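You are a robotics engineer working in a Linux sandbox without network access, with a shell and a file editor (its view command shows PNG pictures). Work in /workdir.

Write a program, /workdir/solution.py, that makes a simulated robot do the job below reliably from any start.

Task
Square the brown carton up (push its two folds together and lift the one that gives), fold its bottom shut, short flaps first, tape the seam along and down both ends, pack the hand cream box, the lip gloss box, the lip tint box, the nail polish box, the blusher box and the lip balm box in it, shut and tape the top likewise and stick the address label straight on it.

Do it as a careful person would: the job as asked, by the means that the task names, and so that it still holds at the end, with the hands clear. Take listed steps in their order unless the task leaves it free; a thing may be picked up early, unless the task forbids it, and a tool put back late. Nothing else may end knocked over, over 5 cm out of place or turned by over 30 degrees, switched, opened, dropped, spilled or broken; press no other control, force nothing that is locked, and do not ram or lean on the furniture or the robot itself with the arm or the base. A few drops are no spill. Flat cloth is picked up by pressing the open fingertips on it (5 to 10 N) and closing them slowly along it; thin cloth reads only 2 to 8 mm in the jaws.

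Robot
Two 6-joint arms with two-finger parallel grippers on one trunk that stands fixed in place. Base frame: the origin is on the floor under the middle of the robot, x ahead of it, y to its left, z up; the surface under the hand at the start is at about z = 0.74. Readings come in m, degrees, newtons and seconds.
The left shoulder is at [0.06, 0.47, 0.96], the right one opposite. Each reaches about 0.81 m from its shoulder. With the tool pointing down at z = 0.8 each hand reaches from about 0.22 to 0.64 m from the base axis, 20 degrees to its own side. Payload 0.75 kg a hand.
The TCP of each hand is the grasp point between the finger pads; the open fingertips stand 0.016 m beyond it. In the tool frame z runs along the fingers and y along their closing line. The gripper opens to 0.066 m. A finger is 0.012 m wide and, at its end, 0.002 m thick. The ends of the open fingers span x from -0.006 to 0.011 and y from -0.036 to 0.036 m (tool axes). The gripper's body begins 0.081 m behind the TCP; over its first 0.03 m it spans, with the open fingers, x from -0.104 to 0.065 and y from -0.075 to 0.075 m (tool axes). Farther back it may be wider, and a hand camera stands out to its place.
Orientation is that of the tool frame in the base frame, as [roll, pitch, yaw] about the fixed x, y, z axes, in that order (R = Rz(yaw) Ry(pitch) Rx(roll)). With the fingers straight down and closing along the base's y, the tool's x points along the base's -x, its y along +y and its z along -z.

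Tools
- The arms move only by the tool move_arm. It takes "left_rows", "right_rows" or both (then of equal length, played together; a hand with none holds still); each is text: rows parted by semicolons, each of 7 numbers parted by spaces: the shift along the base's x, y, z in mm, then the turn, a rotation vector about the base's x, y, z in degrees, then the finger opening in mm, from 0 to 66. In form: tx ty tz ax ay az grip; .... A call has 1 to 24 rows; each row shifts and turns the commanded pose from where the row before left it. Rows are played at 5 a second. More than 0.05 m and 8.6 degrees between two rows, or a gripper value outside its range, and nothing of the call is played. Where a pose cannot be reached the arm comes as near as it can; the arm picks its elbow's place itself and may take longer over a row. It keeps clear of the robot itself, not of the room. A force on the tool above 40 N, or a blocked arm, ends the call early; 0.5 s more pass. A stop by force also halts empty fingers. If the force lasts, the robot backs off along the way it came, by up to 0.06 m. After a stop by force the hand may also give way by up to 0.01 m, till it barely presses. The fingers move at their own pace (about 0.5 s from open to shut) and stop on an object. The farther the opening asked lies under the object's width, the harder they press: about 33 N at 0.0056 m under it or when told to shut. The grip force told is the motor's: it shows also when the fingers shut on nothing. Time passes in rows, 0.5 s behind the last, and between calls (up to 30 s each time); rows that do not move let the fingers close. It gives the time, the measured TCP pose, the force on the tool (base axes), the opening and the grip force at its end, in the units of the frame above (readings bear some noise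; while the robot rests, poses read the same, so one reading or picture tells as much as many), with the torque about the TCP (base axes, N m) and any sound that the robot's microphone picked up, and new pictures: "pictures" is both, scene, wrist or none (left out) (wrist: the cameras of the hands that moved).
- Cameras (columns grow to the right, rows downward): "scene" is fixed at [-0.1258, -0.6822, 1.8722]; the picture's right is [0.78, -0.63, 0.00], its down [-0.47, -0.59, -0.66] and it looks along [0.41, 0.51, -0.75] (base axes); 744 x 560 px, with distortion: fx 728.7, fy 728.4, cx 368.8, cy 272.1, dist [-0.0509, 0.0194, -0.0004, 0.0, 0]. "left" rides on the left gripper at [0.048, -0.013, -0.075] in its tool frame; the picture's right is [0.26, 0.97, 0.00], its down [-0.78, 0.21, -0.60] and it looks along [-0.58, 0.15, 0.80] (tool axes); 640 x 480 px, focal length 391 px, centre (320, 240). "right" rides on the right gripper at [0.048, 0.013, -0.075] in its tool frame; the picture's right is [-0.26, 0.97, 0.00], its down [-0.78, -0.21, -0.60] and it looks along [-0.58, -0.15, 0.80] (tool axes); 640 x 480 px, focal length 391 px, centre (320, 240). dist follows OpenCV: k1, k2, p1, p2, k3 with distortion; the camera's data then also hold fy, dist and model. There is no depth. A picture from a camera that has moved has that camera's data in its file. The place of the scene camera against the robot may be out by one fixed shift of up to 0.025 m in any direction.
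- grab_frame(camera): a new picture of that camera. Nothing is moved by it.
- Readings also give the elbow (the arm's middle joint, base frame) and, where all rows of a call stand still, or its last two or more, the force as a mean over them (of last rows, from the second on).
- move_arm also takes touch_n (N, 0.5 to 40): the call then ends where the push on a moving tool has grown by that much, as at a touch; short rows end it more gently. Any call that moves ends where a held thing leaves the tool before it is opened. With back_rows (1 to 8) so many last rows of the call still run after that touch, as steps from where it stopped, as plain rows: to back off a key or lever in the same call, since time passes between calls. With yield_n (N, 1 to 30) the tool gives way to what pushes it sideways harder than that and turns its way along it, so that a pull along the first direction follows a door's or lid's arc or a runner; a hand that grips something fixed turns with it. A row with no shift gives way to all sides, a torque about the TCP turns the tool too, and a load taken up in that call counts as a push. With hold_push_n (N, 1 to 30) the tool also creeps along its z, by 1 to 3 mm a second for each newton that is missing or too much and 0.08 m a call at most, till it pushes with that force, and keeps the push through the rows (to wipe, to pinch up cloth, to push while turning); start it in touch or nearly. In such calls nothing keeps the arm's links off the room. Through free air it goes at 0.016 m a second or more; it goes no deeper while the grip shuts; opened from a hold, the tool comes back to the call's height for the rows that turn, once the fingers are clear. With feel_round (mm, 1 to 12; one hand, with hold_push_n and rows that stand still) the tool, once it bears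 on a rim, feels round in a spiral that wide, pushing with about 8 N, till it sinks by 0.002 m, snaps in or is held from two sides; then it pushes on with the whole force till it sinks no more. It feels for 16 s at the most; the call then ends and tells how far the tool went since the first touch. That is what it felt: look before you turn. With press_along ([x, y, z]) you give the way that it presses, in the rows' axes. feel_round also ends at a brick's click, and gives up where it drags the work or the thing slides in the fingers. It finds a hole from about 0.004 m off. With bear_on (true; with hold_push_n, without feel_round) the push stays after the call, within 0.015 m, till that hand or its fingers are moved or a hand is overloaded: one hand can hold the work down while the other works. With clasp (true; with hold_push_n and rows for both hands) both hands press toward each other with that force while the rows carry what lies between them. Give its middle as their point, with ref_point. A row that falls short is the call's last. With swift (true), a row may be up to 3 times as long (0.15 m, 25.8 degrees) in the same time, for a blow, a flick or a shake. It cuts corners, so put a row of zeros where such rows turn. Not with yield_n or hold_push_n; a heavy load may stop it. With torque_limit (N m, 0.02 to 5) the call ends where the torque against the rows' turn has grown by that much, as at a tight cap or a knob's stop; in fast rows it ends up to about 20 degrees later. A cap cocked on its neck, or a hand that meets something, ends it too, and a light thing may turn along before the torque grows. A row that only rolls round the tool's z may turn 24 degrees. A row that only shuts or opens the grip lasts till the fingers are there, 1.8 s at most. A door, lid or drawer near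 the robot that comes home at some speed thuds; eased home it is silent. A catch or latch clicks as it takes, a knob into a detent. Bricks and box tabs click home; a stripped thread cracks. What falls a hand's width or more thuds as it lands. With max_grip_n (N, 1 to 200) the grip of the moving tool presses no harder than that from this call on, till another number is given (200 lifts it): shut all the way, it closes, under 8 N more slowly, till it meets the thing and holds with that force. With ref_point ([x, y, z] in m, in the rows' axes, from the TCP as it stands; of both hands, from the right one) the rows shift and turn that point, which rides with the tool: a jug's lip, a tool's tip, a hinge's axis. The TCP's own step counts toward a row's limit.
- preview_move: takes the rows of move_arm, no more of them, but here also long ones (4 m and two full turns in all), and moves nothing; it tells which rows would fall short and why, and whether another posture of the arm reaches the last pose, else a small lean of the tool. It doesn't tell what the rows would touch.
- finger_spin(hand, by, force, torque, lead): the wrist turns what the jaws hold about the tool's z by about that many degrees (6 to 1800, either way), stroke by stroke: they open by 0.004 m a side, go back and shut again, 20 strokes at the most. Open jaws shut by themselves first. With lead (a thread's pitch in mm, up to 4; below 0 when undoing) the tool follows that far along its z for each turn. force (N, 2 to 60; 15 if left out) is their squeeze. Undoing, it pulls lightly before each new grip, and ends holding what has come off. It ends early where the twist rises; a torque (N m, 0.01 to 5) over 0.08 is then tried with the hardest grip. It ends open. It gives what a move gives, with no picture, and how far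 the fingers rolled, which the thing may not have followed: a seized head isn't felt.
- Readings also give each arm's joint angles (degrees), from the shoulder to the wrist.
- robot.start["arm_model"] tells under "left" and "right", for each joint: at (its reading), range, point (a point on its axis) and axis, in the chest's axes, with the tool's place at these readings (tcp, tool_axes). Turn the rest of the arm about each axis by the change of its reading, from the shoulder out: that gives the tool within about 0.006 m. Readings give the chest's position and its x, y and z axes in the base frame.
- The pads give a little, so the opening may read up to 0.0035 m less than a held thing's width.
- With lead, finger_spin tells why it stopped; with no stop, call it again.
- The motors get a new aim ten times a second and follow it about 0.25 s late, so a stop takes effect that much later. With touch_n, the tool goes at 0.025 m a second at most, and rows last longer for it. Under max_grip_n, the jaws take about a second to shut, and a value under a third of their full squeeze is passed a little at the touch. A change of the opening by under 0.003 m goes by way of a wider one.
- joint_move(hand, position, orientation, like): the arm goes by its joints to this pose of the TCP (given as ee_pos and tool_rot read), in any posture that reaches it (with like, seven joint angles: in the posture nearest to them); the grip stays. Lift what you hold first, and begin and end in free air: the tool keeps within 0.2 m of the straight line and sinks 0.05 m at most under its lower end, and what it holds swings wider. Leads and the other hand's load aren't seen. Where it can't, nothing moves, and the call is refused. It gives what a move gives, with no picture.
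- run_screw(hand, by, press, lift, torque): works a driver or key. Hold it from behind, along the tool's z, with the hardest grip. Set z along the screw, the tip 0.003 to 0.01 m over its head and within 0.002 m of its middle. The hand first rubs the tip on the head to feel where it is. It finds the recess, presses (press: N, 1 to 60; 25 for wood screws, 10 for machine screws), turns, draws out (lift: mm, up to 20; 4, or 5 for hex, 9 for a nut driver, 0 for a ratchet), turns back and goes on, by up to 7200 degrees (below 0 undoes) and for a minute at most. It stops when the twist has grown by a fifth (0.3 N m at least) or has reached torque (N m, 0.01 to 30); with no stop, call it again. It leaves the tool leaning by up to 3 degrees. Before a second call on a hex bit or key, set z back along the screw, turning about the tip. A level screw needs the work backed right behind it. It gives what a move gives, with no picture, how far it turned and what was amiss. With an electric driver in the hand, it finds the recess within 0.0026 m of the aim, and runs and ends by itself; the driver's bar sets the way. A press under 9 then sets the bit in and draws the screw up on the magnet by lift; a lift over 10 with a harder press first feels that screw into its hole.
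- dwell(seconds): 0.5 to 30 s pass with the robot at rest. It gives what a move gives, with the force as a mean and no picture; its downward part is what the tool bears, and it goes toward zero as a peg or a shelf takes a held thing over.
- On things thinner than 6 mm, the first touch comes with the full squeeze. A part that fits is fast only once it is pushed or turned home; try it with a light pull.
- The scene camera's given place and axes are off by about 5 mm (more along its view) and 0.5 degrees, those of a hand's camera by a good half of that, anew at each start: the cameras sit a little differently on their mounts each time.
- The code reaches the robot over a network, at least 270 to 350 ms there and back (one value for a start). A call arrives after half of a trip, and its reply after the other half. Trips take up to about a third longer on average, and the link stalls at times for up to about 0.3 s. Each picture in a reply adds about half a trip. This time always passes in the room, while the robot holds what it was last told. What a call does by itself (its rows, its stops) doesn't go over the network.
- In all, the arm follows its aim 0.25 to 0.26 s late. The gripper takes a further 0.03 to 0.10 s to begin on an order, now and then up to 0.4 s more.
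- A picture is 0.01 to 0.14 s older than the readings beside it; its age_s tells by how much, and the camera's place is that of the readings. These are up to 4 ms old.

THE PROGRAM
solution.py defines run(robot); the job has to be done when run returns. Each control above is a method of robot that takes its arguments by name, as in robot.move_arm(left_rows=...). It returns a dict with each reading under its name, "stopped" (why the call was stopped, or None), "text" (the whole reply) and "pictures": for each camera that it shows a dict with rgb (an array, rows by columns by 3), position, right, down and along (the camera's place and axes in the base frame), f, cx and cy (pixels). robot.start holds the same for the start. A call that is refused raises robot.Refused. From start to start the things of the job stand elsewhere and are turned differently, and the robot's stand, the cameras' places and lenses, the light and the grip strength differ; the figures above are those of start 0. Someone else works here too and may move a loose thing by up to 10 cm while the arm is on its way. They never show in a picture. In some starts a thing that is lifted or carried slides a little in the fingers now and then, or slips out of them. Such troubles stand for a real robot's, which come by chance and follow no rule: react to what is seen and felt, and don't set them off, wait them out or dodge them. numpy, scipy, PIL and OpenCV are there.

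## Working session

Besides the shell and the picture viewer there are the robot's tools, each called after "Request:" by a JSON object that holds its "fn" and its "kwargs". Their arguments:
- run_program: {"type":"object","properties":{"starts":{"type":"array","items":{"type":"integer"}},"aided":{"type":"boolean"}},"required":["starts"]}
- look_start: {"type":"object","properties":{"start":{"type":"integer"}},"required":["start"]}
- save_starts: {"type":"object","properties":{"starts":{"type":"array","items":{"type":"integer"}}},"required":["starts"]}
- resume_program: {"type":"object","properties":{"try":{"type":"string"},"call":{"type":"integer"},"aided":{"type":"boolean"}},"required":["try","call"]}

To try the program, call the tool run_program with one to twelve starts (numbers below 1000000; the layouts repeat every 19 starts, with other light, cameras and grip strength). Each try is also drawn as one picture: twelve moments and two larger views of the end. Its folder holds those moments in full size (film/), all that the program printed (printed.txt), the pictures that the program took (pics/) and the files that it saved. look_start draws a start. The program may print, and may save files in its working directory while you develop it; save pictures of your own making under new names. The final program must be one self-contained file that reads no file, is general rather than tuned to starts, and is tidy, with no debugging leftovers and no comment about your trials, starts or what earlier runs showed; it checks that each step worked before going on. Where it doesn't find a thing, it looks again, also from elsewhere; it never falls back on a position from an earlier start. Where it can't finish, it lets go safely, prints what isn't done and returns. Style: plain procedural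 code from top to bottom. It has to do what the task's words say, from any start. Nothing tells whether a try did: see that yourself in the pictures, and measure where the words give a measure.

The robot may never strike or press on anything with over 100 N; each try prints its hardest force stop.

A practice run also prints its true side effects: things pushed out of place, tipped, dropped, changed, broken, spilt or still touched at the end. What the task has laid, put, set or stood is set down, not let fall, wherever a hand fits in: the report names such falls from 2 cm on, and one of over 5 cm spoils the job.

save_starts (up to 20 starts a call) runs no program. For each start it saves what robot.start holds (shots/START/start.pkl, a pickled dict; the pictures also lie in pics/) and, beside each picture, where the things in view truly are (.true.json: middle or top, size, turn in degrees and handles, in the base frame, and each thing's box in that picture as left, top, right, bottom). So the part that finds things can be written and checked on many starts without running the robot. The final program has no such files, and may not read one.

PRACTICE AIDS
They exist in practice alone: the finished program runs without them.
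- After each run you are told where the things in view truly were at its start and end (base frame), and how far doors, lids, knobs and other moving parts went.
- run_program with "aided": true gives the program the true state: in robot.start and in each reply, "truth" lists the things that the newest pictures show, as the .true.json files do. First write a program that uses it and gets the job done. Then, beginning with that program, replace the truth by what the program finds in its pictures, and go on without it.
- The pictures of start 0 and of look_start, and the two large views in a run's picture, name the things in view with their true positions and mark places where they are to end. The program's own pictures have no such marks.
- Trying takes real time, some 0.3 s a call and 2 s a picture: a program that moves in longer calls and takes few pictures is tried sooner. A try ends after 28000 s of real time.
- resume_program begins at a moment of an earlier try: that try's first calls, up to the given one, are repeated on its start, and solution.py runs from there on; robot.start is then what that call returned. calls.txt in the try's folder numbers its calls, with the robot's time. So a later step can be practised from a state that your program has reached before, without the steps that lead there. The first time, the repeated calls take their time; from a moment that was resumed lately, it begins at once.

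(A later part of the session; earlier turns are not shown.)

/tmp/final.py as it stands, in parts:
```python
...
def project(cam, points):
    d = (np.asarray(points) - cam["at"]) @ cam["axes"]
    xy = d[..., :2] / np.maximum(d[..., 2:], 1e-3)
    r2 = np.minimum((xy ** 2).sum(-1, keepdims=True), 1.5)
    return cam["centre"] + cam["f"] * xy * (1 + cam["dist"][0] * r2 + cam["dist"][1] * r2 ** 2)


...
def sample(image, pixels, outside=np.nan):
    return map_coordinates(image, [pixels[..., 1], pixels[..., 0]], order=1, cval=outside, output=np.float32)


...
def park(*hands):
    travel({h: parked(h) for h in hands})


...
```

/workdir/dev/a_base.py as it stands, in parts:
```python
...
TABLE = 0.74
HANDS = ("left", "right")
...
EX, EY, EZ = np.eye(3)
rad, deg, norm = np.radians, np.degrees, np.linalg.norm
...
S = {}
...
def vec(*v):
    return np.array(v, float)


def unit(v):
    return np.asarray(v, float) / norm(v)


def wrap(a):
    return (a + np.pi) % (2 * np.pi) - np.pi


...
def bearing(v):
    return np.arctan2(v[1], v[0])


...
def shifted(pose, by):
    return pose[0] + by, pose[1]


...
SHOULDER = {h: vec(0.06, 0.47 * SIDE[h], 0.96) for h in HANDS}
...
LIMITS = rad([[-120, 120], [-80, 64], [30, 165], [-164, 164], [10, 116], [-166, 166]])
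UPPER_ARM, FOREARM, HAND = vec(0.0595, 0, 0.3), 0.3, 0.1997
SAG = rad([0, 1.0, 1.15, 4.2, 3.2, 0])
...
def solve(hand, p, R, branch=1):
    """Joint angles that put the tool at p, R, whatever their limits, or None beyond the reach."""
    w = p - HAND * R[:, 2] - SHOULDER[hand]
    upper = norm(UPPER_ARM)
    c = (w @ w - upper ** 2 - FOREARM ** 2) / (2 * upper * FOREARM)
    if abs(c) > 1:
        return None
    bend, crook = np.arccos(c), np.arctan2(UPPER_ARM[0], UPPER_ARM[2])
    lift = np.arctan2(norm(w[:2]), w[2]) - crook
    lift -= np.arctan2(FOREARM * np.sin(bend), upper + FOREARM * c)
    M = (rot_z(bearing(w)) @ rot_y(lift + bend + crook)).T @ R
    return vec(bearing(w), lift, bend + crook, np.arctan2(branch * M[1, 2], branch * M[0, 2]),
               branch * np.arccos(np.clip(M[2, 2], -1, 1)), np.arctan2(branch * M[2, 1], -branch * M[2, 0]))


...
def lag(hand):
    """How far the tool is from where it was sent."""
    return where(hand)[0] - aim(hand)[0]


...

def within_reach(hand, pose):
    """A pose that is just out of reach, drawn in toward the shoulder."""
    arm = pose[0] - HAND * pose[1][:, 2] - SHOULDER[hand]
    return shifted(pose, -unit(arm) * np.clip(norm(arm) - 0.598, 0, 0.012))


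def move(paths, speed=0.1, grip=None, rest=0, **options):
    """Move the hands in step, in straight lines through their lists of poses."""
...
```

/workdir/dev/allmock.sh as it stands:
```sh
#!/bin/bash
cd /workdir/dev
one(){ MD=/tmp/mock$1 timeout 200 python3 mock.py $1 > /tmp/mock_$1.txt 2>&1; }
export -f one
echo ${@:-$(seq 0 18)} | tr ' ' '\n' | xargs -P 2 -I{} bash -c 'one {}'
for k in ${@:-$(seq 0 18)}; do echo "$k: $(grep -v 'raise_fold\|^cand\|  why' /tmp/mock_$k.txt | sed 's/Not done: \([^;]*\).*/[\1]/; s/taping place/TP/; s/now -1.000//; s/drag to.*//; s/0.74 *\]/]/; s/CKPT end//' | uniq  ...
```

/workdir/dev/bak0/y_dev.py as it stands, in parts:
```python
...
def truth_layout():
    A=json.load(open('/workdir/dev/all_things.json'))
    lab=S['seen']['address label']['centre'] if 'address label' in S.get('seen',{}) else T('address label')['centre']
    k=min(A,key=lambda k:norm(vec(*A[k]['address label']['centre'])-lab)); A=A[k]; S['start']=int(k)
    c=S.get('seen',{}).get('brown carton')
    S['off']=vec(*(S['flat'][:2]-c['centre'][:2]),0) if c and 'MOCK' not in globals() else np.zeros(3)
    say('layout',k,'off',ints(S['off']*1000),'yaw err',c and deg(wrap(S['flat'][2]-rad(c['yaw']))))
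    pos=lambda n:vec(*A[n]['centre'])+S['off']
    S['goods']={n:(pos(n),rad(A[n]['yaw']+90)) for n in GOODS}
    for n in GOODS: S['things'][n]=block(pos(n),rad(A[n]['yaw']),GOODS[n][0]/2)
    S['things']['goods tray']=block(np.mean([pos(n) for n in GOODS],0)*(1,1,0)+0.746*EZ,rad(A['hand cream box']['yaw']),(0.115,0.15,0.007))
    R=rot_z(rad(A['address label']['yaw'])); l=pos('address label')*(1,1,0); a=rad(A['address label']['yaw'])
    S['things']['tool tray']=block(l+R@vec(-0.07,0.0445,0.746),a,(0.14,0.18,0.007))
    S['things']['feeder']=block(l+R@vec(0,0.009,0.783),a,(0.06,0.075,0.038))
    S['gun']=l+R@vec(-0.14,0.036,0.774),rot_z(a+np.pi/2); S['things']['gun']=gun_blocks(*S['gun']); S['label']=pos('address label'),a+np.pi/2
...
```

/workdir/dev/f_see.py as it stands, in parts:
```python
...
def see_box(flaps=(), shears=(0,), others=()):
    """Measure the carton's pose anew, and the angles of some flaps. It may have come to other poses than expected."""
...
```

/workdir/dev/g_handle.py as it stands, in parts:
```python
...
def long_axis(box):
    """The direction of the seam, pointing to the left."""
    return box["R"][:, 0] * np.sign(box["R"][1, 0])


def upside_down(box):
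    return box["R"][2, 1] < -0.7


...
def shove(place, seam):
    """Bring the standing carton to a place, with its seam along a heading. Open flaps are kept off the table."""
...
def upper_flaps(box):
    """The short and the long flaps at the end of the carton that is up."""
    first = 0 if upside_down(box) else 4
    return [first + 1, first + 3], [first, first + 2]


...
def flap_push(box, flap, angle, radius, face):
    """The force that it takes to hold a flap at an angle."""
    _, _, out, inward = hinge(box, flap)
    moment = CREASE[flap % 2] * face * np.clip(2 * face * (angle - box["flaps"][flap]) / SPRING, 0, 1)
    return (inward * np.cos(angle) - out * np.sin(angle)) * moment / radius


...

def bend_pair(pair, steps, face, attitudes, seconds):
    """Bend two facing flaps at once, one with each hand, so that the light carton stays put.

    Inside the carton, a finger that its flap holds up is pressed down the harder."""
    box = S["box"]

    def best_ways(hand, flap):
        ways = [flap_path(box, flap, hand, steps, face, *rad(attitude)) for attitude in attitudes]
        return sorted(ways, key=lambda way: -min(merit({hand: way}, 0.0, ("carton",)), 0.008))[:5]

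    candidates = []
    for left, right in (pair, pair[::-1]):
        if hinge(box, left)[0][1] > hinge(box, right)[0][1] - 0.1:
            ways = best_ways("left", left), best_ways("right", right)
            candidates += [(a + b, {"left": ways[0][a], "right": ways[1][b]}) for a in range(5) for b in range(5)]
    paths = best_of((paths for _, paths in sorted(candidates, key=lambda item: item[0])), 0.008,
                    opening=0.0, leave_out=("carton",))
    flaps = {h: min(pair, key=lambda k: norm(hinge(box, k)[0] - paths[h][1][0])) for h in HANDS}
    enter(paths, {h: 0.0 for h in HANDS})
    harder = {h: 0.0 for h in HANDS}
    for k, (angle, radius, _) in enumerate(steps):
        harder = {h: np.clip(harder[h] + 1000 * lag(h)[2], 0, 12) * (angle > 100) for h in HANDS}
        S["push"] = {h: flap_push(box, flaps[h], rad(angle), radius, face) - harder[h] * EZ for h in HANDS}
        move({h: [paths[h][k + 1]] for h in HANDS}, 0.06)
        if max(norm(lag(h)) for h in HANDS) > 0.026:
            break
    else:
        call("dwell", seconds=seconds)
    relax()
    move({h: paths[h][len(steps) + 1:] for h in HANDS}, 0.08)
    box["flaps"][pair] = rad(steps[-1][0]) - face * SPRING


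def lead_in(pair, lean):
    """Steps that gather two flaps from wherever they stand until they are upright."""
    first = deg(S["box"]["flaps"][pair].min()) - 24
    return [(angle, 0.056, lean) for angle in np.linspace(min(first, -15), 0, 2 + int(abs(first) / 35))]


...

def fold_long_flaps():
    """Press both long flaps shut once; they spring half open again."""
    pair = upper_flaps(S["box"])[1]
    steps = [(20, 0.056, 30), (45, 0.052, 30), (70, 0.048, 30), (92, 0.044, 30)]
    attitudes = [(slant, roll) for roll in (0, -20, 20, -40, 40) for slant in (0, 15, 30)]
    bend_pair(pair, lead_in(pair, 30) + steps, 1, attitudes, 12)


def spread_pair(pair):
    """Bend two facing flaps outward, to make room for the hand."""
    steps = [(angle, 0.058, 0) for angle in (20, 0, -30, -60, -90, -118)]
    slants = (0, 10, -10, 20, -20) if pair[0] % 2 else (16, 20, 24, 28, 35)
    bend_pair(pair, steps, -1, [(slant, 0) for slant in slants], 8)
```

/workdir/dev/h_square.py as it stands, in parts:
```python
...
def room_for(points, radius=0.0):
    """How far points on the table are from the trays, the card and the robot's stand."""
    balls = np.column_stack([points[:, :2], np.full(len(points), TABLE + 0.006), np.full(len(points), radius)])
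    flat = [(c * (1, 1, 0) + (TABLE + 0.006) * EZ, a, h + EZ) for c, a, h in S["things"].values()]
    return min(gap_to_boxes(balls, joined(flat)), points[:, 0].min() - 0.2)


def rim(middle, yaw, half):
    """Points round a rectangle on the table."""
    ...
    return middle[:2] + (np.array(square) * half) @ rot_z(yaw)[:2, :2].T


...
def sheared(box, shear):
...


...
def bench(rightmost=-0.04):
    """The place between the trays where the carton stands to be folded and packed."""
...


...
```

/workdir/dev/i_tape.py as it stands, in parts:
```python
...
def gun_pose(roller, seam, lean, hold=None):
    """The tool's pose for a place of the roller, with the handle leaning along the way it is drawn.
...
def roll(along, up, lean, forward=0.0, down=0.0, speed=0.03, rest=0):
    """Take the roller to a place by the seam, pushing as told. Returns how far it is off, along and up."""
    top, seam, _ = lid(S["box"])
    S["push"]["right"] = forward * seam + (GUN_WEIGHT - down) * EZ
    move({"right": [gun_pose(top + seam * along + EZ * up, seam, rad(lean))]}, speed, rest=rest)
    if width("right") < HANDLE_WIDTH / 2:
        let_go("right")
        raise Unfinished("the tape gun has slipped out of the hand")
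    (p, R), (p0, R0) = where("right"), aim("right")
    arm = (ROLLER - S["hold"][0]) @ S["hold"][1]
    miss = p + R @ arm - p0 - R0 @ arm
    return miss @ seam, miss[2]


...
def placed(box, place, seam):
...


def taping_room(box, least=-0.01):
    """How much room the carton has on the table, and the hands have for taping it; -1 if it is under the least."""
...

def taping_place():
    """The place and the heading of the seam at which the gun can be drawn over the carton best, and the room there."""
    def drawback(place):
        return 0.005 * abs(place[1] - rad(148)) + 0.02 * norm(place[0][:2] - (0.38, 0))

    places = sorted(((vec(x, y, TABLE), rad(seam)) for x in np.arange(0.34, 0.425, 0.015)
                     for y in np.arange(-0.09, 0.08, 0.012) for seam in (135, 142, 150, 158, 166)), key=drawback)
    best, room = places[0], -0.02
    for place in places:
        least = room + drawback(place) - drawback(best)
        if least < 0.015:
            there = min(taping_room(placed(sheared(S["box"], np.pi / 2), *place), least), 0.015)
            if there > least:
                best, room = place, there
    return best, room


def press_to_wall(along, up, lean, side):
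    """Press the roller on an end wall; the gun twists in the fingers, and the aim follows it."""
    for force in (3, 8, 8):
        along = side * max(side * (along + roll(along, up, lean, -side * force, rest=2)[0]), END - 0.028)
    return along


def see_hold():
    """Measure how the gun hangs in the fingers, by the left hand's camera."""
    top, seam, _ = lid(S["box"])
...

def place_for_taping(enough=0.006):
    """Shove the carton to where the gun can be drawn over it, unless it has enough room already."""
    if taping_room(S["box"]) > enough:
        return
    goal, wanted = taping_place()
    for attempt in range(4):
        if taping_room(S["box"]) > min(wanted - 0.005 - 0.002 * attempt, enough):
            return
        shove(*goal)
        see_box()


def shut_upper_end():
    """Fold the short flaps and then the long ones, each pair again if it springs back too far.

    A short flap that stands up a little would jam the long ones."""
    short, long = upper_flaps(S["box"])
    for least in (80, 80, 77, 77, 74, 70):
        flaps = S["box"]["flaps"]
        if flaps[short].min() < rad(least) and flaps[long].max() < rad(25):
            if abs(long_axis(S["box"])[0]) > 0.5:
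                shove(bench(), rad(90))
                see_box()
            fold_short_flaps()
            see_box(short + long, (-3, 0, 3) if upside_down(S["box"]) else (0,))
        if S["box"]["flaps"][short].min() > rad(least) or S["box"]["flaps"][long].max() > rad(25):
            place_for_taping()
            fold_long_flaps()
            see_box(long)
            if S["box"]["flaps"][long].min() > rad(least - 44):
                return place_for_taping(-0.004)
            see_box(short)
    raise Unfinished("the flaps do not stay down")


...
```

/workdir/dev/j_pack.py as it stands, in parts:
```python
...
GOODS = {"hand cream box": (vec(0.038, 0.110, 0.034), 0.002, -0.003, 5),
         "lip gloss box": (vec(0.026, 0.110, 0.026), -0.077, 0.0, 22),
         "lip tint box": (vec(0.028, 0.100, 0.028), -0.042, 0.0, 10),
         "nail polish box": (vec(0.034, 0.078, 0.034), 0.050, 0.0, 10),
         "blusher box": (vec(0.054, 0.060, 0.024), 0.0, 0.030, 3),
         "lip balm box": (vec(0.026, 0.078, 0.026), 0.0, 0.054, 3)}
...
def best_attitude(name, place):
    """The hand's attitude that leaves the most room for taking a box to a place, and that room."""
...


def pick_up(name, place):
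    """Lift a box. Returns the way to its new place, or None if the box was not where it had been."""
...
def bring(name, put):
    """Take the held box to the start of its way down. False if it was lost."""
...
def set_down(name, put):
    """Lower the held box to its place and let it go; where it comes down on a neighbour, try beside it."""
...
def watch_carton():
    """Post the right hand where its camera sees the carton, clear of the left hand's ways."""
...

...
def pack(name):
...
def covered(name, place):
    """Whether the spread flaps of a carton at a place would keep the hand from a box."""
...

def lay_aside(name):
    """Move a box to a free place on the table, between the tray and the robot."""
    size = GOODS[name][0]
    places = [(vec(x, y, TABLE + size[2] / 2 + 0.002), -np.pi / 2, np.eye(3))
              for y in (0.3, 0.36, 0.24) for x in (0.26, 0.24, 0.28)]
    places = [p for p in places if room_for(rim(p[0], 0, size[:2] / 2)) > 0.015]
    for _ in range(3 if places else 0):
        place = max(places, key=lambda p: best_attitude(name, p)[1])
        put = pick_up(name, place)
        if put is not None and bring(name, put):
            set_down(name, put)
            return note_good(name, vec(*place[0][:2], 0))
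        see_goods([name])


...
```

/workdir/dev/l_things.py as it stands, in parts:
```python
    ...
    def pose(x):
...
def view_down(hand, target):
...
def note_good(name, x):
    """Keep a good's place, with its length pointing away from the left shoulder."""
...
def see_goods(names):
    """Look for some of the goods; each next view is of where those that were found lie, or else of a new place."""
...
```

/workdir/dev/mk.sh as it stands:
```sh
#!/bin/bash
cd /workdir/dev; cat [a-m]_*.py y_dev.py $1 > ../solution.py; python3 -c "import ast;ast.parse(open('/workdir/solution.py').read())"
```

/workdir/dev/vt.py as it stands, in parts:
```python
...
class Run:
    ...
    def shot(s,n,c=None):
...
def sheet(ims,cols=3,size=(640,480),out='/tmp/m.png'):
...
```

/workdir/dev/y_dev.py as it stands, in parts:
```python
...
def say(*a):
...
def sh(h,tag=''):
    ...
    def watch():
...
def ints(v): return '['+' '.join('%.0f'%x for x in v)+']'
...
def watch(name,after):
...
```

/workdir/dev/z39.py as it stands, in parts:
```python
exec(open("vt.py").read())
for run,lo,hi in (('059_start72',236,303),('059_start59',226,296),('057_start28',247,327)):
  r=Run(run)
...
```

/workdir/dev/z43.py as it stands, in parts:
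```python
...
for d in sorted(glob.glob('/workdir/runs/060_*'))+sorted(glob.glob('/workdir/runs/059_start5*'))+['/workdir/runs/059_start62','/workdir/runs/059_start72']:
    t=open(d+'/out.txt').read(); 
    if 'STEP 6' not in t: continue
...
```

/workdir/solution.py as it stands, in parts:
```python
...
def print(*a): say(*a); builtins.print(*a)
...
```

```bash
cd /workdir/dev; mkdir -p bak2; cp [a-m]_*.py y_dev.py bak2/; cat mock_stubs.txt | cut -c1-220; cat > /tmp/e1.py <<'EOF'
def rep(f,a,b):
    s=open(f).read(); assert s.count(a)==1,(f,a,s.count(a)); open(f,'w').write(s.replace(a,b))
def between(f,a,b,new):
    s=open(f).read(); i=s.index(a); j=s.index(b,i) if b else len(s); open(f,'w').write(s[:i]+new+s[j:])
# reach
rep('a_base.py','''def within_reach(hand, pose):
    """A pose that is just out of reach, drawn in toward the shoulder."""
    arm = pose[0] - HAND * pose[1][:, 2] - SHOULDER[hand]
    return shifted(pose, -unit(arm) * np.clip(norm(arm) - 0.598, 0, 0.012))''','''def to_wrist(hand, pose):
    return pose[0] - HAND * pose[1][:, 2] - SHOULDER[hand]


def within_reach(hand, pose):
    """A pose that is just out of reach, drawn in toward the shoulder."""
    arm = to_wrist(hand, pose)
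    return shifted(pose, -unit(arm) * np.clip(norm(arm) - REACH, 0, 0.012))''')
rep('a_base.py','UPPER_ARM, FOREARM, HAND = vec(0.0595, 0, 0.3), 0.3, 0.1997','UPPER_ARM, FOREARM, HAND, REACH = vec(0.0595, 0, 0.3), 0.3, 0.1997, 0.598')
rep('a_base.py','    w = p - HAND * R[:, 2] - SHOULDER[hand]\n','    w = p - HAND * R[:, 2] - SHOULDER[hand]\n')
rep('i_tape.py','''    """Take the roller to a place by the seam, pushing as told. Returns how far it is off, along and up."""
''','''    """Take the roller to a place by the seam, pushing as told. Returns how far it is off, along and up.

    At the end of the arm's reach the gun leans a little less."""
''')
rep('i_tape.py','''    move({"right": [gun_pose(top + seam * along + EZ * up, seam, rad(lean))]}, speed, rest=rest)
''','''    poses = [gun_pose(top + seam * along + EZ * up, seam, rad(lean - less)) for less in range(13 if lean > 35 else 1)]
    move({"right": [min(poses, key=lambda pose: max(norm(to_wrist("right", pose)), REACH))]}, speed, rest=rest)
''')
between('i_tape.py','def taping_place():','def press_to_wall','''def taping_place():
    """The place and the heading of the seam at which the gun can be drawn over the carton best, and the room there.

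    A place is worth less if it won't do when the carton ends a little off it."""
    def drawback(place):
        return 0.005 * abs(place[1] - rad(150)) + 0.02 * norm(place[0][:2] - (0.38, 0))

    def room_at(at, seam, least):
        return taping_room(placed(sheared(S["box"], np.pi / 2), at, seam), least)

    places = sorted(((vec(x, y, TABLE), rad(seam)) for x in np.arange(0.34, 0.425, 0.015)
                     for y in np.arange(-0.09, 0.08, 0.012) for seam in range(138, 167, 4)), key=drawback)
    best, room = places[0], -0.03
    for at, seam in places:
        least = room + drawback((at, seam)) - drawback(best)
        if least < 0.015:
            there = min(room_at(at, seam, least), 0.015)
            for shift, slew in ((0.006 * EY, -4), (0.005 * EX, 3)):
                if there > least and room_at(at + shift, seam + rad(slew), -0.004) < -0.004:
                    there -= 0.007
            if there > least:
                best, room = (at, seam), there
    return best, room


''')
between('i_tape.py','def place_for_taping','def shut_upper_end','''def place_for_taping(enough=0.006):
    """Shove the carton to where the gun can be drawn over it, unless it has enough room already.

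    Each further shove aims a little beyond the place, by what the one before fell short."""
    if taping_room(S["box"]) > enough:
        return
    (place, seam), wanted = taping_place()
    beyond, slew = np.zeros(3), 0.0
    for attempt in range(5):
        if taping_room(S["box"]) > min(wanted - 0.005 - 0.002 * attempt, enough):
            return
        shove(place + beyond, seam + slew)
        see_box()
        beyond += np.clip(place - S["box"]["at"], -0.004, 0.004) * (1, 1, 0)
        slew += np.clip(wrap(seam - bearing(long_axis(S["box"]))), -rad(2.5), rad(2.5))


''')
# flaps
rep('g_handle.py','''def bend_pair(pair, steps, face, attitudes, seconds):
    """Bend two facing flaps at once, one with each hand, so that the light carton stays put.

    Inside the carton, a finger that its flap holds up is pressed down the harder."""''','''def bend_pair(pair, steps, face, attitudes, seconds, order=None):
    """Bend two facing flaps at once, one with each hand, so that the light carton stays put.

    The order tells which step each of the two is at, move by move; without one they keep abreast.
    Inside the carton, a finger that its flap holds up is pressed down the harder."""''')
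between('g_handle.py','    for k, (angle, radius, _) in enumerate(steps):','        if max(norm(lag(h))','''    for numbers in order or [(k, k) for k in range(len(steps))]:
        at = {h: numbers[pair.index(flaps[h])] for h in HANDS}
        for h in HANDS:
            angle, radius, _ = steps[at[h]]
            harder[h] = np.clip(harder[h] + 1000 * lag(h)[2], 0, 12) * (angle > 100)
            S["push"][h] = flap_push(box, flaps[h], rad(angle), radius, face) - harder[h] * EZ
        move({h: [paths[h][at[h] + 1]] for h in HANDS}, 0.06)
''')
between('g_handle.py','def fold_long_flaps',None,'''def raise_short_flaps():
    """Bend both short flaps back until they stay upright."""
    pair = upper_flaps(S["box"])[0]
    bend_pair(pair, lead_in(pair, 35) + [(20, 0.055, 35), (48, 0.052, 35)], 1, [(slant, 0) for slant in SLANTS], 5)


def fold_long_flaps():
    """Press both long flaps shut once; they spring half open again.

    Over the goods one short flap stands up a little, and the long flap that it points to
    would jam on its edge. That one waits upright until the other has pressed it down."""
    box = S["box"]
    short, pair = upper_flaps(box)
    steps, order = lead_in(pair, 30) + [(20, 0.056, 30), (45, 0.052, 30), (70, 0.048, 30), (92, 0.044, 30)], None
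    if not upside_down(box):
        upright, last = len(steps) - 5, len(steps) - 1
        order = [(min(k, upright), k) for k in range(last + 1)] + [(k, last) for k in range(upright + 1, last + 1)]
        if box["flaps"][short[0]] < box["flaps"][short[1]] - rad(4):
            order = [numbers[::-1] for numbers in order]
    attitudes = [(slant, roll) for roll in (0, -20, 20, -40, 40) for slant in (0, 15, 30)]
    bend_pair(pair, steps, 1, attitudes, 12, order)


def spread_pair(pair):
    """Bend two facing flaps outward, to make room for the hand. One that is partly out is kept that far ahead."""
    steps = [(angle, 0.058, 0) for angle in (20, 0, -30, -60, -90, -118)]
    ahead = [max(0, round(-deg(S["box"]["flaps"][flap]) / 30)) for flap in pair]
    order = [(0, 0)] + [tuple(min(k + a, len(steps) - 1) for a in ahead) for k in range(1, len(steps))]
    bend_pair(pair, steps, -1, [(slant, 0) for slant in (SLANTS if pair[0] % 2 else (16, 20, 24, 28, 35))], 8, order)
''')
s=open('g_handle.py').read()
s=s.replace('''[(slant, 0) for slant in SLANTS], 5)''','''[(slant, 0) for slant in (0, 6, -6)], 5)''')
s=s.replace('''    bend_pair(pair, steps, -1, [(slant, 0) for slant in (SLANTS if pair[0] % 2 else (16, 20, 24, 28, 35))], 8, order)''','''    slants = (0, 10, -10, 20, -20) if pair[0] % 2 else (16, 20, 24, 28, 35)
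    bend_pair(pair, steps, -1, [(slant, 0) for slant in slants], 8, order)''')
open('g_handle.py','w').write(s)
# packing
between('j_pack.py','def lay_aside',None,'''def bare_table(shot, patches):
    """Which patches of points on the table's level a picture shows to be table all over.

    Its colour is taken to be that of most of the points that lie well ahead of the robot."""
    points = np.concatenate([patches, np.full((*patches.shape[:2], 1), TABLE)], 2)
    pixels = project(shot["camera"], points)
    seen = sample(S["fingers"][shot["name"]], pixels, 1.0) == 0
    ahead = seen & (points[..., 0] > 0.32)
    if not ahead.any():
        return np.zeros(len(patches), bool)
    light, warm = (values - np.median(values[ahead]) for values in (sample(shot[k], pixels) for k in ("light", "warm")))
    return (seen & (abs(light) < 0.4) & (abs(warm) < 0.15)).all(1)


def free_places(size):
    """Places beside the goods tray where a box has bare table all round it, the handiest first."""
    places = [vec(x, y, TABLE) for x in np.arange(0.25, 0.44, 0.02) for y in np.arange(0.28, 0.62, 0.02)]
    places = [p for p in places if room_for(rim(p, 0, size[:2] / 2)) > 0.03]
    places.sort(key=lambda p: norm((p[:2] - (0.36, 0.3)) * (2, 1)))
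    patches = np.array([np.vstack([rim(p, 0, size[:2] / 2 + edge) for edge in (0, 0.01, 0.02)]) for p in places])
    for y in (0.32, 0.46, 0.56)[:3 * bool(places)]:
        bare = bare_table(view_down("left", vec(0.35, y, TABLE))[0], patches)
        if bare.any():
            return [p for p, good in zip(places, bare) if good][:12]
    return []


def lay_aside(name):
    """Move a box to a free place on the table, from which it can be taken with the hand upright."""
    size = GOODS[name][0]
    places = [(p + EZ * (size[2] / 2 + 0.002), -np.pi / 2, np.eye(3)) for p in free_places(size)]
    for _ in range(3 if places else 0):
        place = max(places, key=lambda p: best_attitude(name, p)[1])
        put = pick_up(name, place)
        if put is not None and bring(name, put):
            set_down(name, put)
            return note_good(name, vec(*place[0][:2], 0))
        see_goods([name])


def off_place(place, limit):
    """Whether the standing carton is askew, or too far from a place."""
    at = S["box"]["at"]
    return abs(long_axis(S["box"])[0]) > 8 * limit or norm((at - place)[:2]) > limit or at[1] < -0.008 - limit


def open_wide(place):
    """Bring the carton to a place and spread its top flaps. If it has moved off meanwhile, fetch it back."""
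    short, long = upper_flaps(S["box"])
    for attempt in range(3):
        limit = 0.04 if attempt else 0.025
        if off_place(place, limit) and S["box"]["flaps"][short].min() < rad(-35):
            raise_short_flaps()
            see_box(short)
        for _ in range(2):
            if off_place(place, limit):
                shove(place, rad(90))
                see_box(short + long)
        pairs = [pair for pair in (short, long) if S["box"]["flaps"][pair].max() > rad(-45)]
        if not pairs:
            return
        for pair in pairs:
            spread_pair(pair)
        see_box(short + long, (-3, 0, 3))


def pack_all():
    """Spread the top flaps, and put the six boxes in. One that the flaps would cover is laid aside first."""
    place = bench(-0.025)
    hidden = [name for name in GOODS if covered(name, place)]
    for name in hidden:
        park("right")
        lay_aside(name)
    if hidden:
        see_box()
    open_wide(place)
    watch_carton()
    for name in GOODS:
        pack(name)
    see_box(range(4, 8))
''')
EOF
python3 /tmp/e1.py; awk 'length>120{print FILENAME":"FNR": "$0}' [a-m]_*.py
cat > z44.py <<'EOF'
exec(open("vt.py").read())
import re
ims=[]
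for run,ns in (('060_start77',(239,240,243,244)),)+tuple(('060_start%d'%s,None) for s in (80,83,84,86,91))+(('059_start57',None),('059_start59',None),('060_start87',()),('060_start94',())):
    R=Run(run); t=open(R.d+'/out.txt').read()
    if ns is None: ns=[int(m.group(1)) for m in re.finditer(r"#(\d+) check_good [a-z ]+ \S+ \('\[2\d\d ",t)][:1]
    if not ns: ns=[int(m.group(1)) for m in re.finditer(r"#(\d+) find_good",t)][:1]
    for n in ns:
        R.at(n); sh=R.shot(n,'left')
        if 'goods tray' not in S['things']: R.at(max(R.L)//2)
        P=np.array([(x,y) for x in np.arange(0.12,0.5,0.008) for y in np.arange(0.2,0.68,0.008)])
        P=P[[room_for(p[None]+(0,0),0)>0.008 or p[0]<0.215 for p in P]]
        ok=bare_table(sh,P[:,None]); im=sh['rgb'].copy()
        for u,o in zip(project(sh['camera'],np.column_stack([P,np.full(len(P),TABLE)])),ok):
            if abs(u).max()<2000: cv2.circle(im,(int(u[0]),int(u[1])),2,(0,255,0) if o else (255,0,0),-1)
        cv2.putText(im,'%s %d'%(run[-2:],n),(5,25),0,0.9,(255,255,0),2); ims.append(im)
sheet(ims,4,(400,300))
EOF
python3 z44.py
```

```text
cv2.imwrite=lambda *a:0
def _lab(): a=LAYOUT['address label']; return vec(*a['centre']),rad(a['yaw'])
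def find_gun(shots,near=None): l,a=_lab(); return 0.7,(l*(1,1,0)+rot_z(a)@vec(-0.14,0.036,0.774),rot_z(a+np.pi/2))
def find_label(*a): l,a=_lab(); return 0.7,(l,a+np.pi/2)
def find_hold(shots): return 0.5,gun_hold(rad(float(os.environ.get('GAMMA',38))))
def find_block(shots,half,z,places,reach,yaws=None,colour=None):
    if colour: t=LAYOUT[colour]; return 0.6,vec(*t['centre'][:2],rad(t['yaw']))
    if half is TOOL_TRAY: l,a=_lab(); return 0.6,vec(*(l+rot_z(a)@vec(-0.07,0.0445,0))[:2],a)
    if half is GOODS_TRAY: return 0.6,vec(*np.mean([LAYOUT[n]['centre'][:2] for n in GOODS],0),rad(LAYOUT['hand cream box']['yaw']))
    return 0.6,vec(*places[0][:2],np.mean(yaws))
def blobs(*a): return []
def fit_box(shots,box,reach,turns,shears,flaps): return 0.6,(dict(box,R=rot_z(rad(np.random.default_rng(N[0]).normal()*1.5))@box['R']))
def see_flat(): both_views(flat_middle(S['flat']))
def holds(*a): return True
def taped(shot,m,a): return np.ones(len(m),bool)
def label_in_hand(*a): return True
_width=width
def width(h): return 0.022
```

View /tmp/m.png

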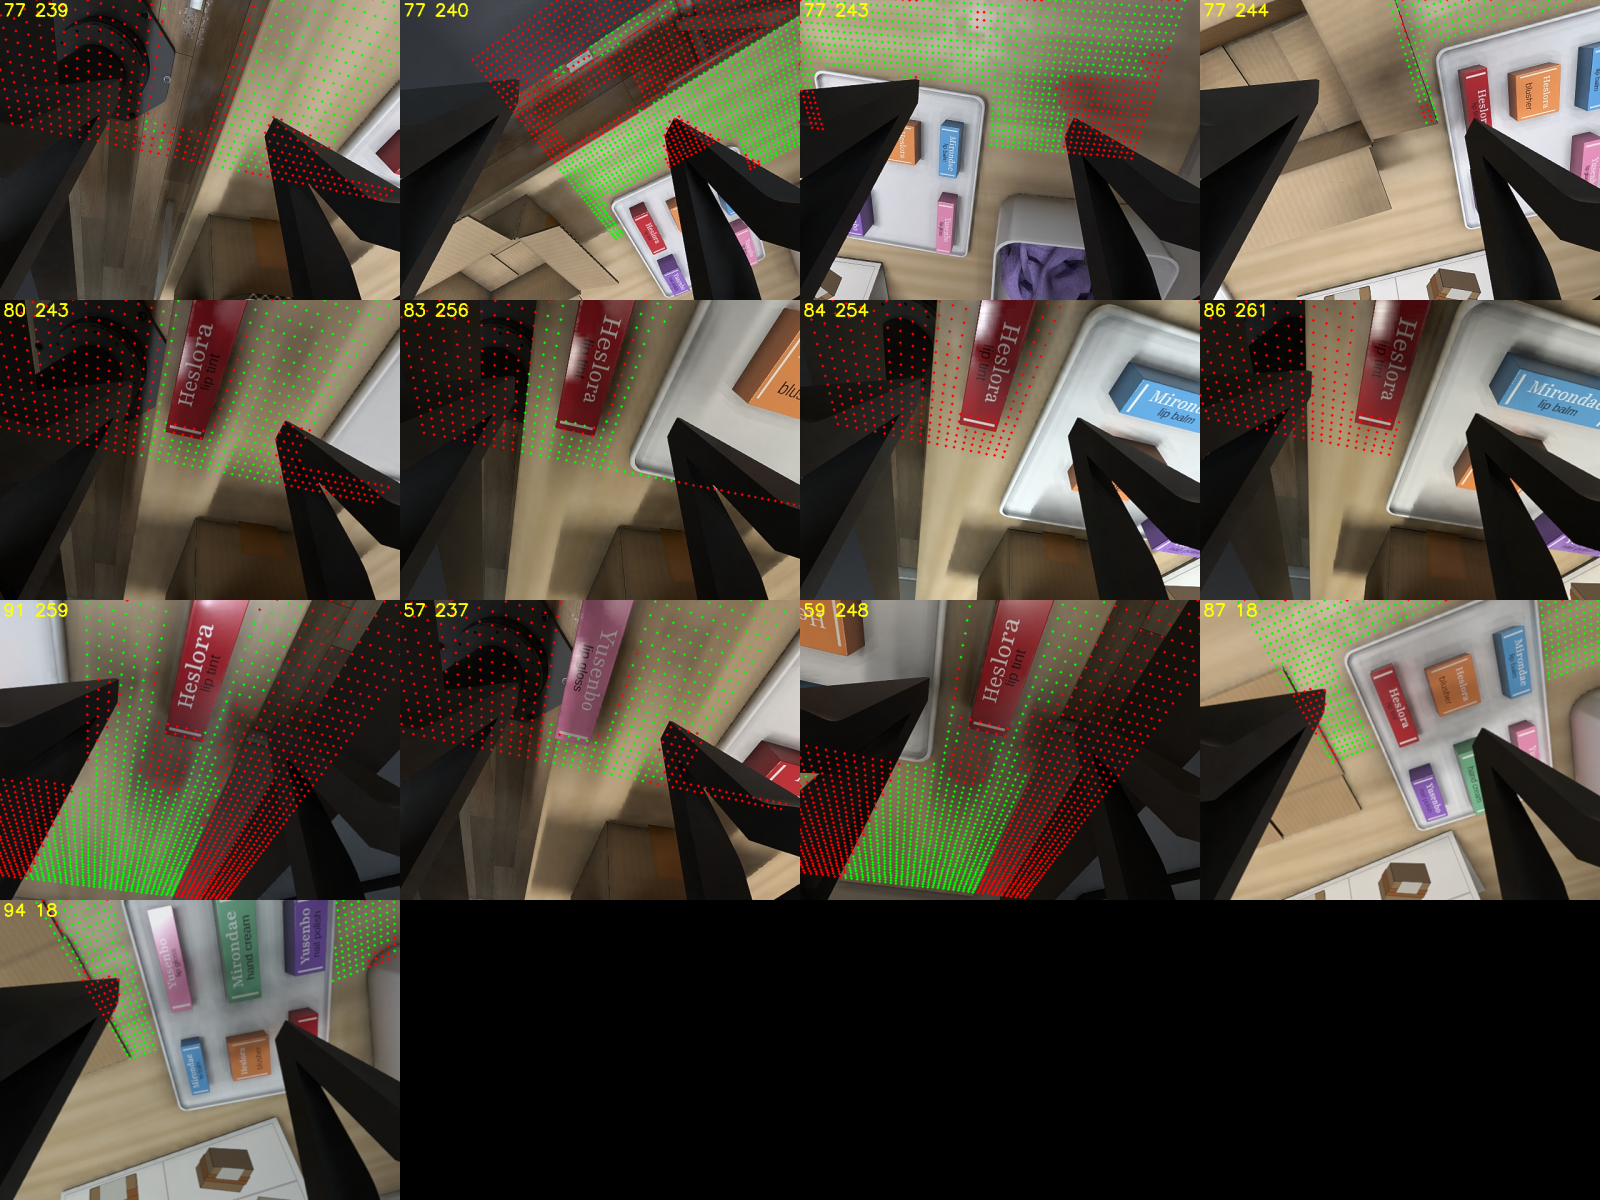

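```bash
cd /workdir/dev; sed -i 's/np.arange(0.25, 0.44, 0.02)/np.arange(0.25, 0.40, 0.02)/' j_pack.py
cat >> mock_stubs.txt <<'EOF'
def bare_table(shot,patches):
    import sys
    k=int(sys.argv[1]); edge={0:.26,1:.29,2:.26,5:.25,6:.23,8:.24,9:.255,10:.24,11:.24,12:.24,14:.22}.get(k,.19)
    px=project(shot['camera'],np.concatenate([patches,np.full((*patches.shape[:2],1),TABLE)],2))
    return (patches[...,0]>edge).all(1)
EOF
cat >> y_dev.py <<'EOF'
watch('free_places',lambda r,size: say('free',len(r),r and ints(r[0][:2]*1000)))
watch('lay_aside',lambda r,name: say('aside',name.split()[1],ints(S['goods'][name][0][:2]*1000)))
watch('raise_short_flaps',lambda r: say('RAISED short flaps'))
EOF
./mk.sh x40.py; GAMMA=48 timeout 500 ./allmock.sh 2>&1 | sed "s/cpu \[//; s/[',]//g"
```

```text
0:  TP [ 0.385 -0.03 ] 150 room 0.015 free 12 [330 300] aside cream [330 300] free 12 [330 440] aside gloss [330 440] TP [ 0.385 -0.006 ] 150 room 0.015 call 439 t 1114.7 packgap 0.107 0 0 2 1 1 1 6 2 1 1] 
1:  TP [ 0.385 -0.03 ] 150 room 0.015 free 12 [350 300] aside cream [350 300] free 12 [350 440] aside gloss [350 440] TP [ 0.385 -0.006 ] 150 room 0.015 call 438 t 1112.2 packgap 0.120 0 0 2 1 1 1 5 1 1 1] 
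2: TP [ 0.385 -0.03 ] 150 room 0.015 free 12 [350 500] aside tint [350 500] TP [ 0.385 -0.006 ] 150 room 0.015 call 416 t 1032.4 packgap 0.135 0 0 2 2 1 1 4 1 1 1] 
3:  TP [ 0.385 -0.03 ] 150 room 0.015 TP [ 0.385 -0.006 ] 150 room 0.015 call 406 t 1011.4 packgap 0.119 0 0 2 2 1 1 3 2 1 1] 
4:  TP [ 0.385 -0.03 ] 150 room 0.015 free 12 [330 300] aside tint [330 300] TP [ 0.385 -0.006 ] 150 room 0.015 call 423 t 1063.0 packgap 0.065 0 0 2 2 1 1 4 2 1 1] 
5:  TP [ 0.385 -0.03 ] 150 room 0.015 free 12 [350 540] aside gloss [350 540] TP [ 0.385 -0.006 ] 150 room 0.015 call 422 t 1058.2 packgap 0.117 0 0 2 2 1 1 4 1 1 1] 
6:  TP [ 0.37 -0.006 ] 154 room 0.003 TP [0.385 0.018 ] 154 room 0.015 call 410 t 1027.5 packgap 0.116 0 0 3 4 1 2 3 2 1 1] 
7:  TP [ 0.385 -0.03 ] 150 room 0.015 free 12 [350 540] aside tint [350 540] TP [ 0.385 -0.006 ] 150 room 0.015 call 422 t 1058.2 packgap 0.119 0 0 2 2 1 1 4 2 1 1] 
8:  TP [ 0.385 -0.03 ] 150 room 0.015 free 12 [350 440] aside tint [350 440] TP [ 0.385 -0.018 ] 150 room 0.015 call 433 t 1081.2 packgap 0.131 0 0 2 2 1 1 4 2 1 1] 
9:  TP [ 0.385 -0.03 ] 150 room 0.015 TP [ 0.385 -0.006 ] 150 room 0.015 call 419 t 1065.5 packgap 0.130 0 0 3 1 1 1 3 1 1 1] 
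10:  TP [ 0.385 -0.03 ] 150 room 0.015 free 12 [350 440] aside tint [350 440] TP [ 0.385 -0.018 ] 150 room 0.015 call 440 t 1105.2 packgap 0.131 0 0 2 1 1 1 4 1 1 1] 
11:  TP [ 0.385 -0.03 ] 150 room 0.015 TP [ 0.385 -0.006 ] 150 room 0.015 call 407 t 1015.3 packgap 0.119 0 0 2 2 1 1 3 1 1 1] 
12:  TP [ 0.385 -0.018 ] 154 room 0.015 TP [ 0.385 -0.006 ] 150 room 0.015 call 414 t 1042.8 packgap 0.112 0 0 2 2 1 1 3 1 1 1] 
13:  TP [ 0.37 -0.006 ] 154 room 0.004 TP [0.385 0.006 ] 154 room 0.015 call 416 t 1041.8 packgap 0.113 0 0 2 4 1 1 3 2 1 1] 
14:  TP [ 0.385 -0.03 ] 150 room 0.015 TP [ 0.385 -0.006 ] 150 room 0.015 call 408 t 1021.0 packgap 0.119 0 0 2 1 1 1 3 2 1 1] 
15:  TP [ 0.385 -0.03 ] 150 room 0.015 free 12 [290 300] aside tint [290 300] TP [ 0.385 -0.006 ] 150 room 0.015 call 423 t 1061.3 packgap 0.121 0 0 2 2 1 1 3 1 1 1] 
16:  TP [ 0.37 -0.006 ] 154 room 0.005 TP [0.385 0.006 ] 154 room 0.015 call 408 t 1021.8 packgap 0.114 0 0 2 4 1 1 3 2 1 1] 
17:  TP [ 0.385 -0.03 ] 150 room 0.015 TP [ 0.385 -0.006 ] 150 room 0.015 call 407 t 1013.5 packgap 0.119 0 0 2 2 1 1 2 1 1 1] 
18:  TP [ 0.385 -0.03 ] 150 room 0.015 TP [ 0.385 -0.006 ] 150 room 0.015 call 407 t 1010.5 packgap 0.118 0 0 2 1 1 1 2 2 1 1] 
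```

```bash
cd /workdir/dev; cp mock_stubs.txt /tmp/stubs.bak; cat >> mock_stubs.txt <<'EOF'
_sp=spread_pair; ONCE=[]
def spread_pair(pair):
    _sp(pair)
    if pair[0]%2==0 and not ONCE:
        ONCE.append(1); S['box']['at']=S['box']['at']+vec(0.007,0.07,0); S['box']['flaps'][pair]=rad([-30,-6])
EOF
GAMMA=48 timeout 100 ./allmock.sh 6 3 | cut -c1-330; cp /tmp/stubs.bak mock_stubs.txt
cat [a-m]_*.py > ../solution.py; cd ..; python3 -c "
import solution; print(solution.run)"; rm -rf __pycache__; grep -n 'print(\|open(\|truth\|pickle' solution.py; wc -l solution.py; cp solution.py dev/final_v1.py
```

```text
6: CRASH ^^^^^^^^^^^^^^^^^^^^^^^^^^^^^^^^^ File "/workdir/solution.py", line 1345, in bend_pair candidates += [(a + b, {"left": ways[0][a], "right": ways[1][b]}) for a in range(5) for b in range(5)] ~~~~~~~^^^ IndexError: list index out of range TP [ 0.37 -0.006 ] 154 room 0.003 Traceback (most recent call last): File "/workdir/
3: CRASH ^^^^^^^^^^^^^^^^^^^^^^^^^^^^^^^^^ File "/workdir/solution.py", line 1345, in bend_pair candidates += [(a + b, {"left": ways[0][a], "right": ways[1][b]}) for a in range(5) for b in range(5)] ~~~~~~~^^^ IndexError: list index out of range TP [ 0.385 -0.03 ] 150 room 0.015 Traceback (most recent call last): File "/workdir/
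<function run at 0x7ff7f3a6ade0>
1556:def lying_open(place, shear):
1621:            S["box"] = lying_open(S["flat"], rad(max(reached - 36, first)))
2604:            print("Stopped: %s. Not done: %s." % (trouble, "; ".join(words for words, _ in STEPS[k:])))
2608:                print("The hands could not be emptied: %s." % trouble)
2613:        print("The hands are not parked: %s." % trouble)
2613 solution.py
```

```bash
cd /workdir/dev; python3 - <<'EOF'
def rep(f,a,b):
    s=open(f).read(); assert s.count(a)==1,(f,a,s.count(a)); open(f,'w').write(s.replace(a,b))
rep('g_handle.py','''    bend_pair(pair, lead_in(pair, 35) + [(20, 0.055, 35), (48, 0.052, 35)], 1, [(slant, 0) for slant in (0, 6, -6)], 5)''','''    steps = [(20, 0.055, 35), (48, 0.052, 35)]
    bend_pair(pair, lead_in(pair, 35) + steps, 1, [(slant, 0) for slant in (0, 6, -6, 12, -12)], 5)''')
EOF
./mk.sh x40.py; cat >> mock_stubs.txt <<'EOF'
_sp=spread_pair; ONCE=[]
def spread_pair(pair):
    _sp(pair)
    if pair[0]%2==0 and not ONCE:
        ONCE.append(1); S['box']['at']=S['box']['at']+vec(0.007,0.07,0); S['box']['flaps'][pair]=rad([-30,-6])
EOF
GAMMA=48 timeout 100 ./allmock.sh 6 3 | cut -c1-330; cp /tmp/stubs.bak mock_stubs.txt
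cat [a-m]_*.py > ../solution.py; cd ..; python3 -c "
import solution; print(solution.run)"; rm -rf __pycache__; cp solution.py dev/final_v1.py
```

```text
6:  TP [ 0.37 -0.006 ] 154 room 0.003 RAISED short flaps TP [0.385 0.018 ] 154 room 0.015 call 450 t 1142.2 packgap 0.116 cpu ['0', '0', '2', '4', '1', '1', '5', '2', '1', '1'] 
3:  TP [ 0.385 -0.03 ] 150 room 0.015 RAISED short flaps TP [ 0.385 -0.006 ] 150 room 0.015 call 445 t 1122.2 packgap 0.126 cpu ['0', '0', '2', '2', '1', '1', '4', '1', '1', '1'] 
<function run at 0x7fb32eaa6de0>
```

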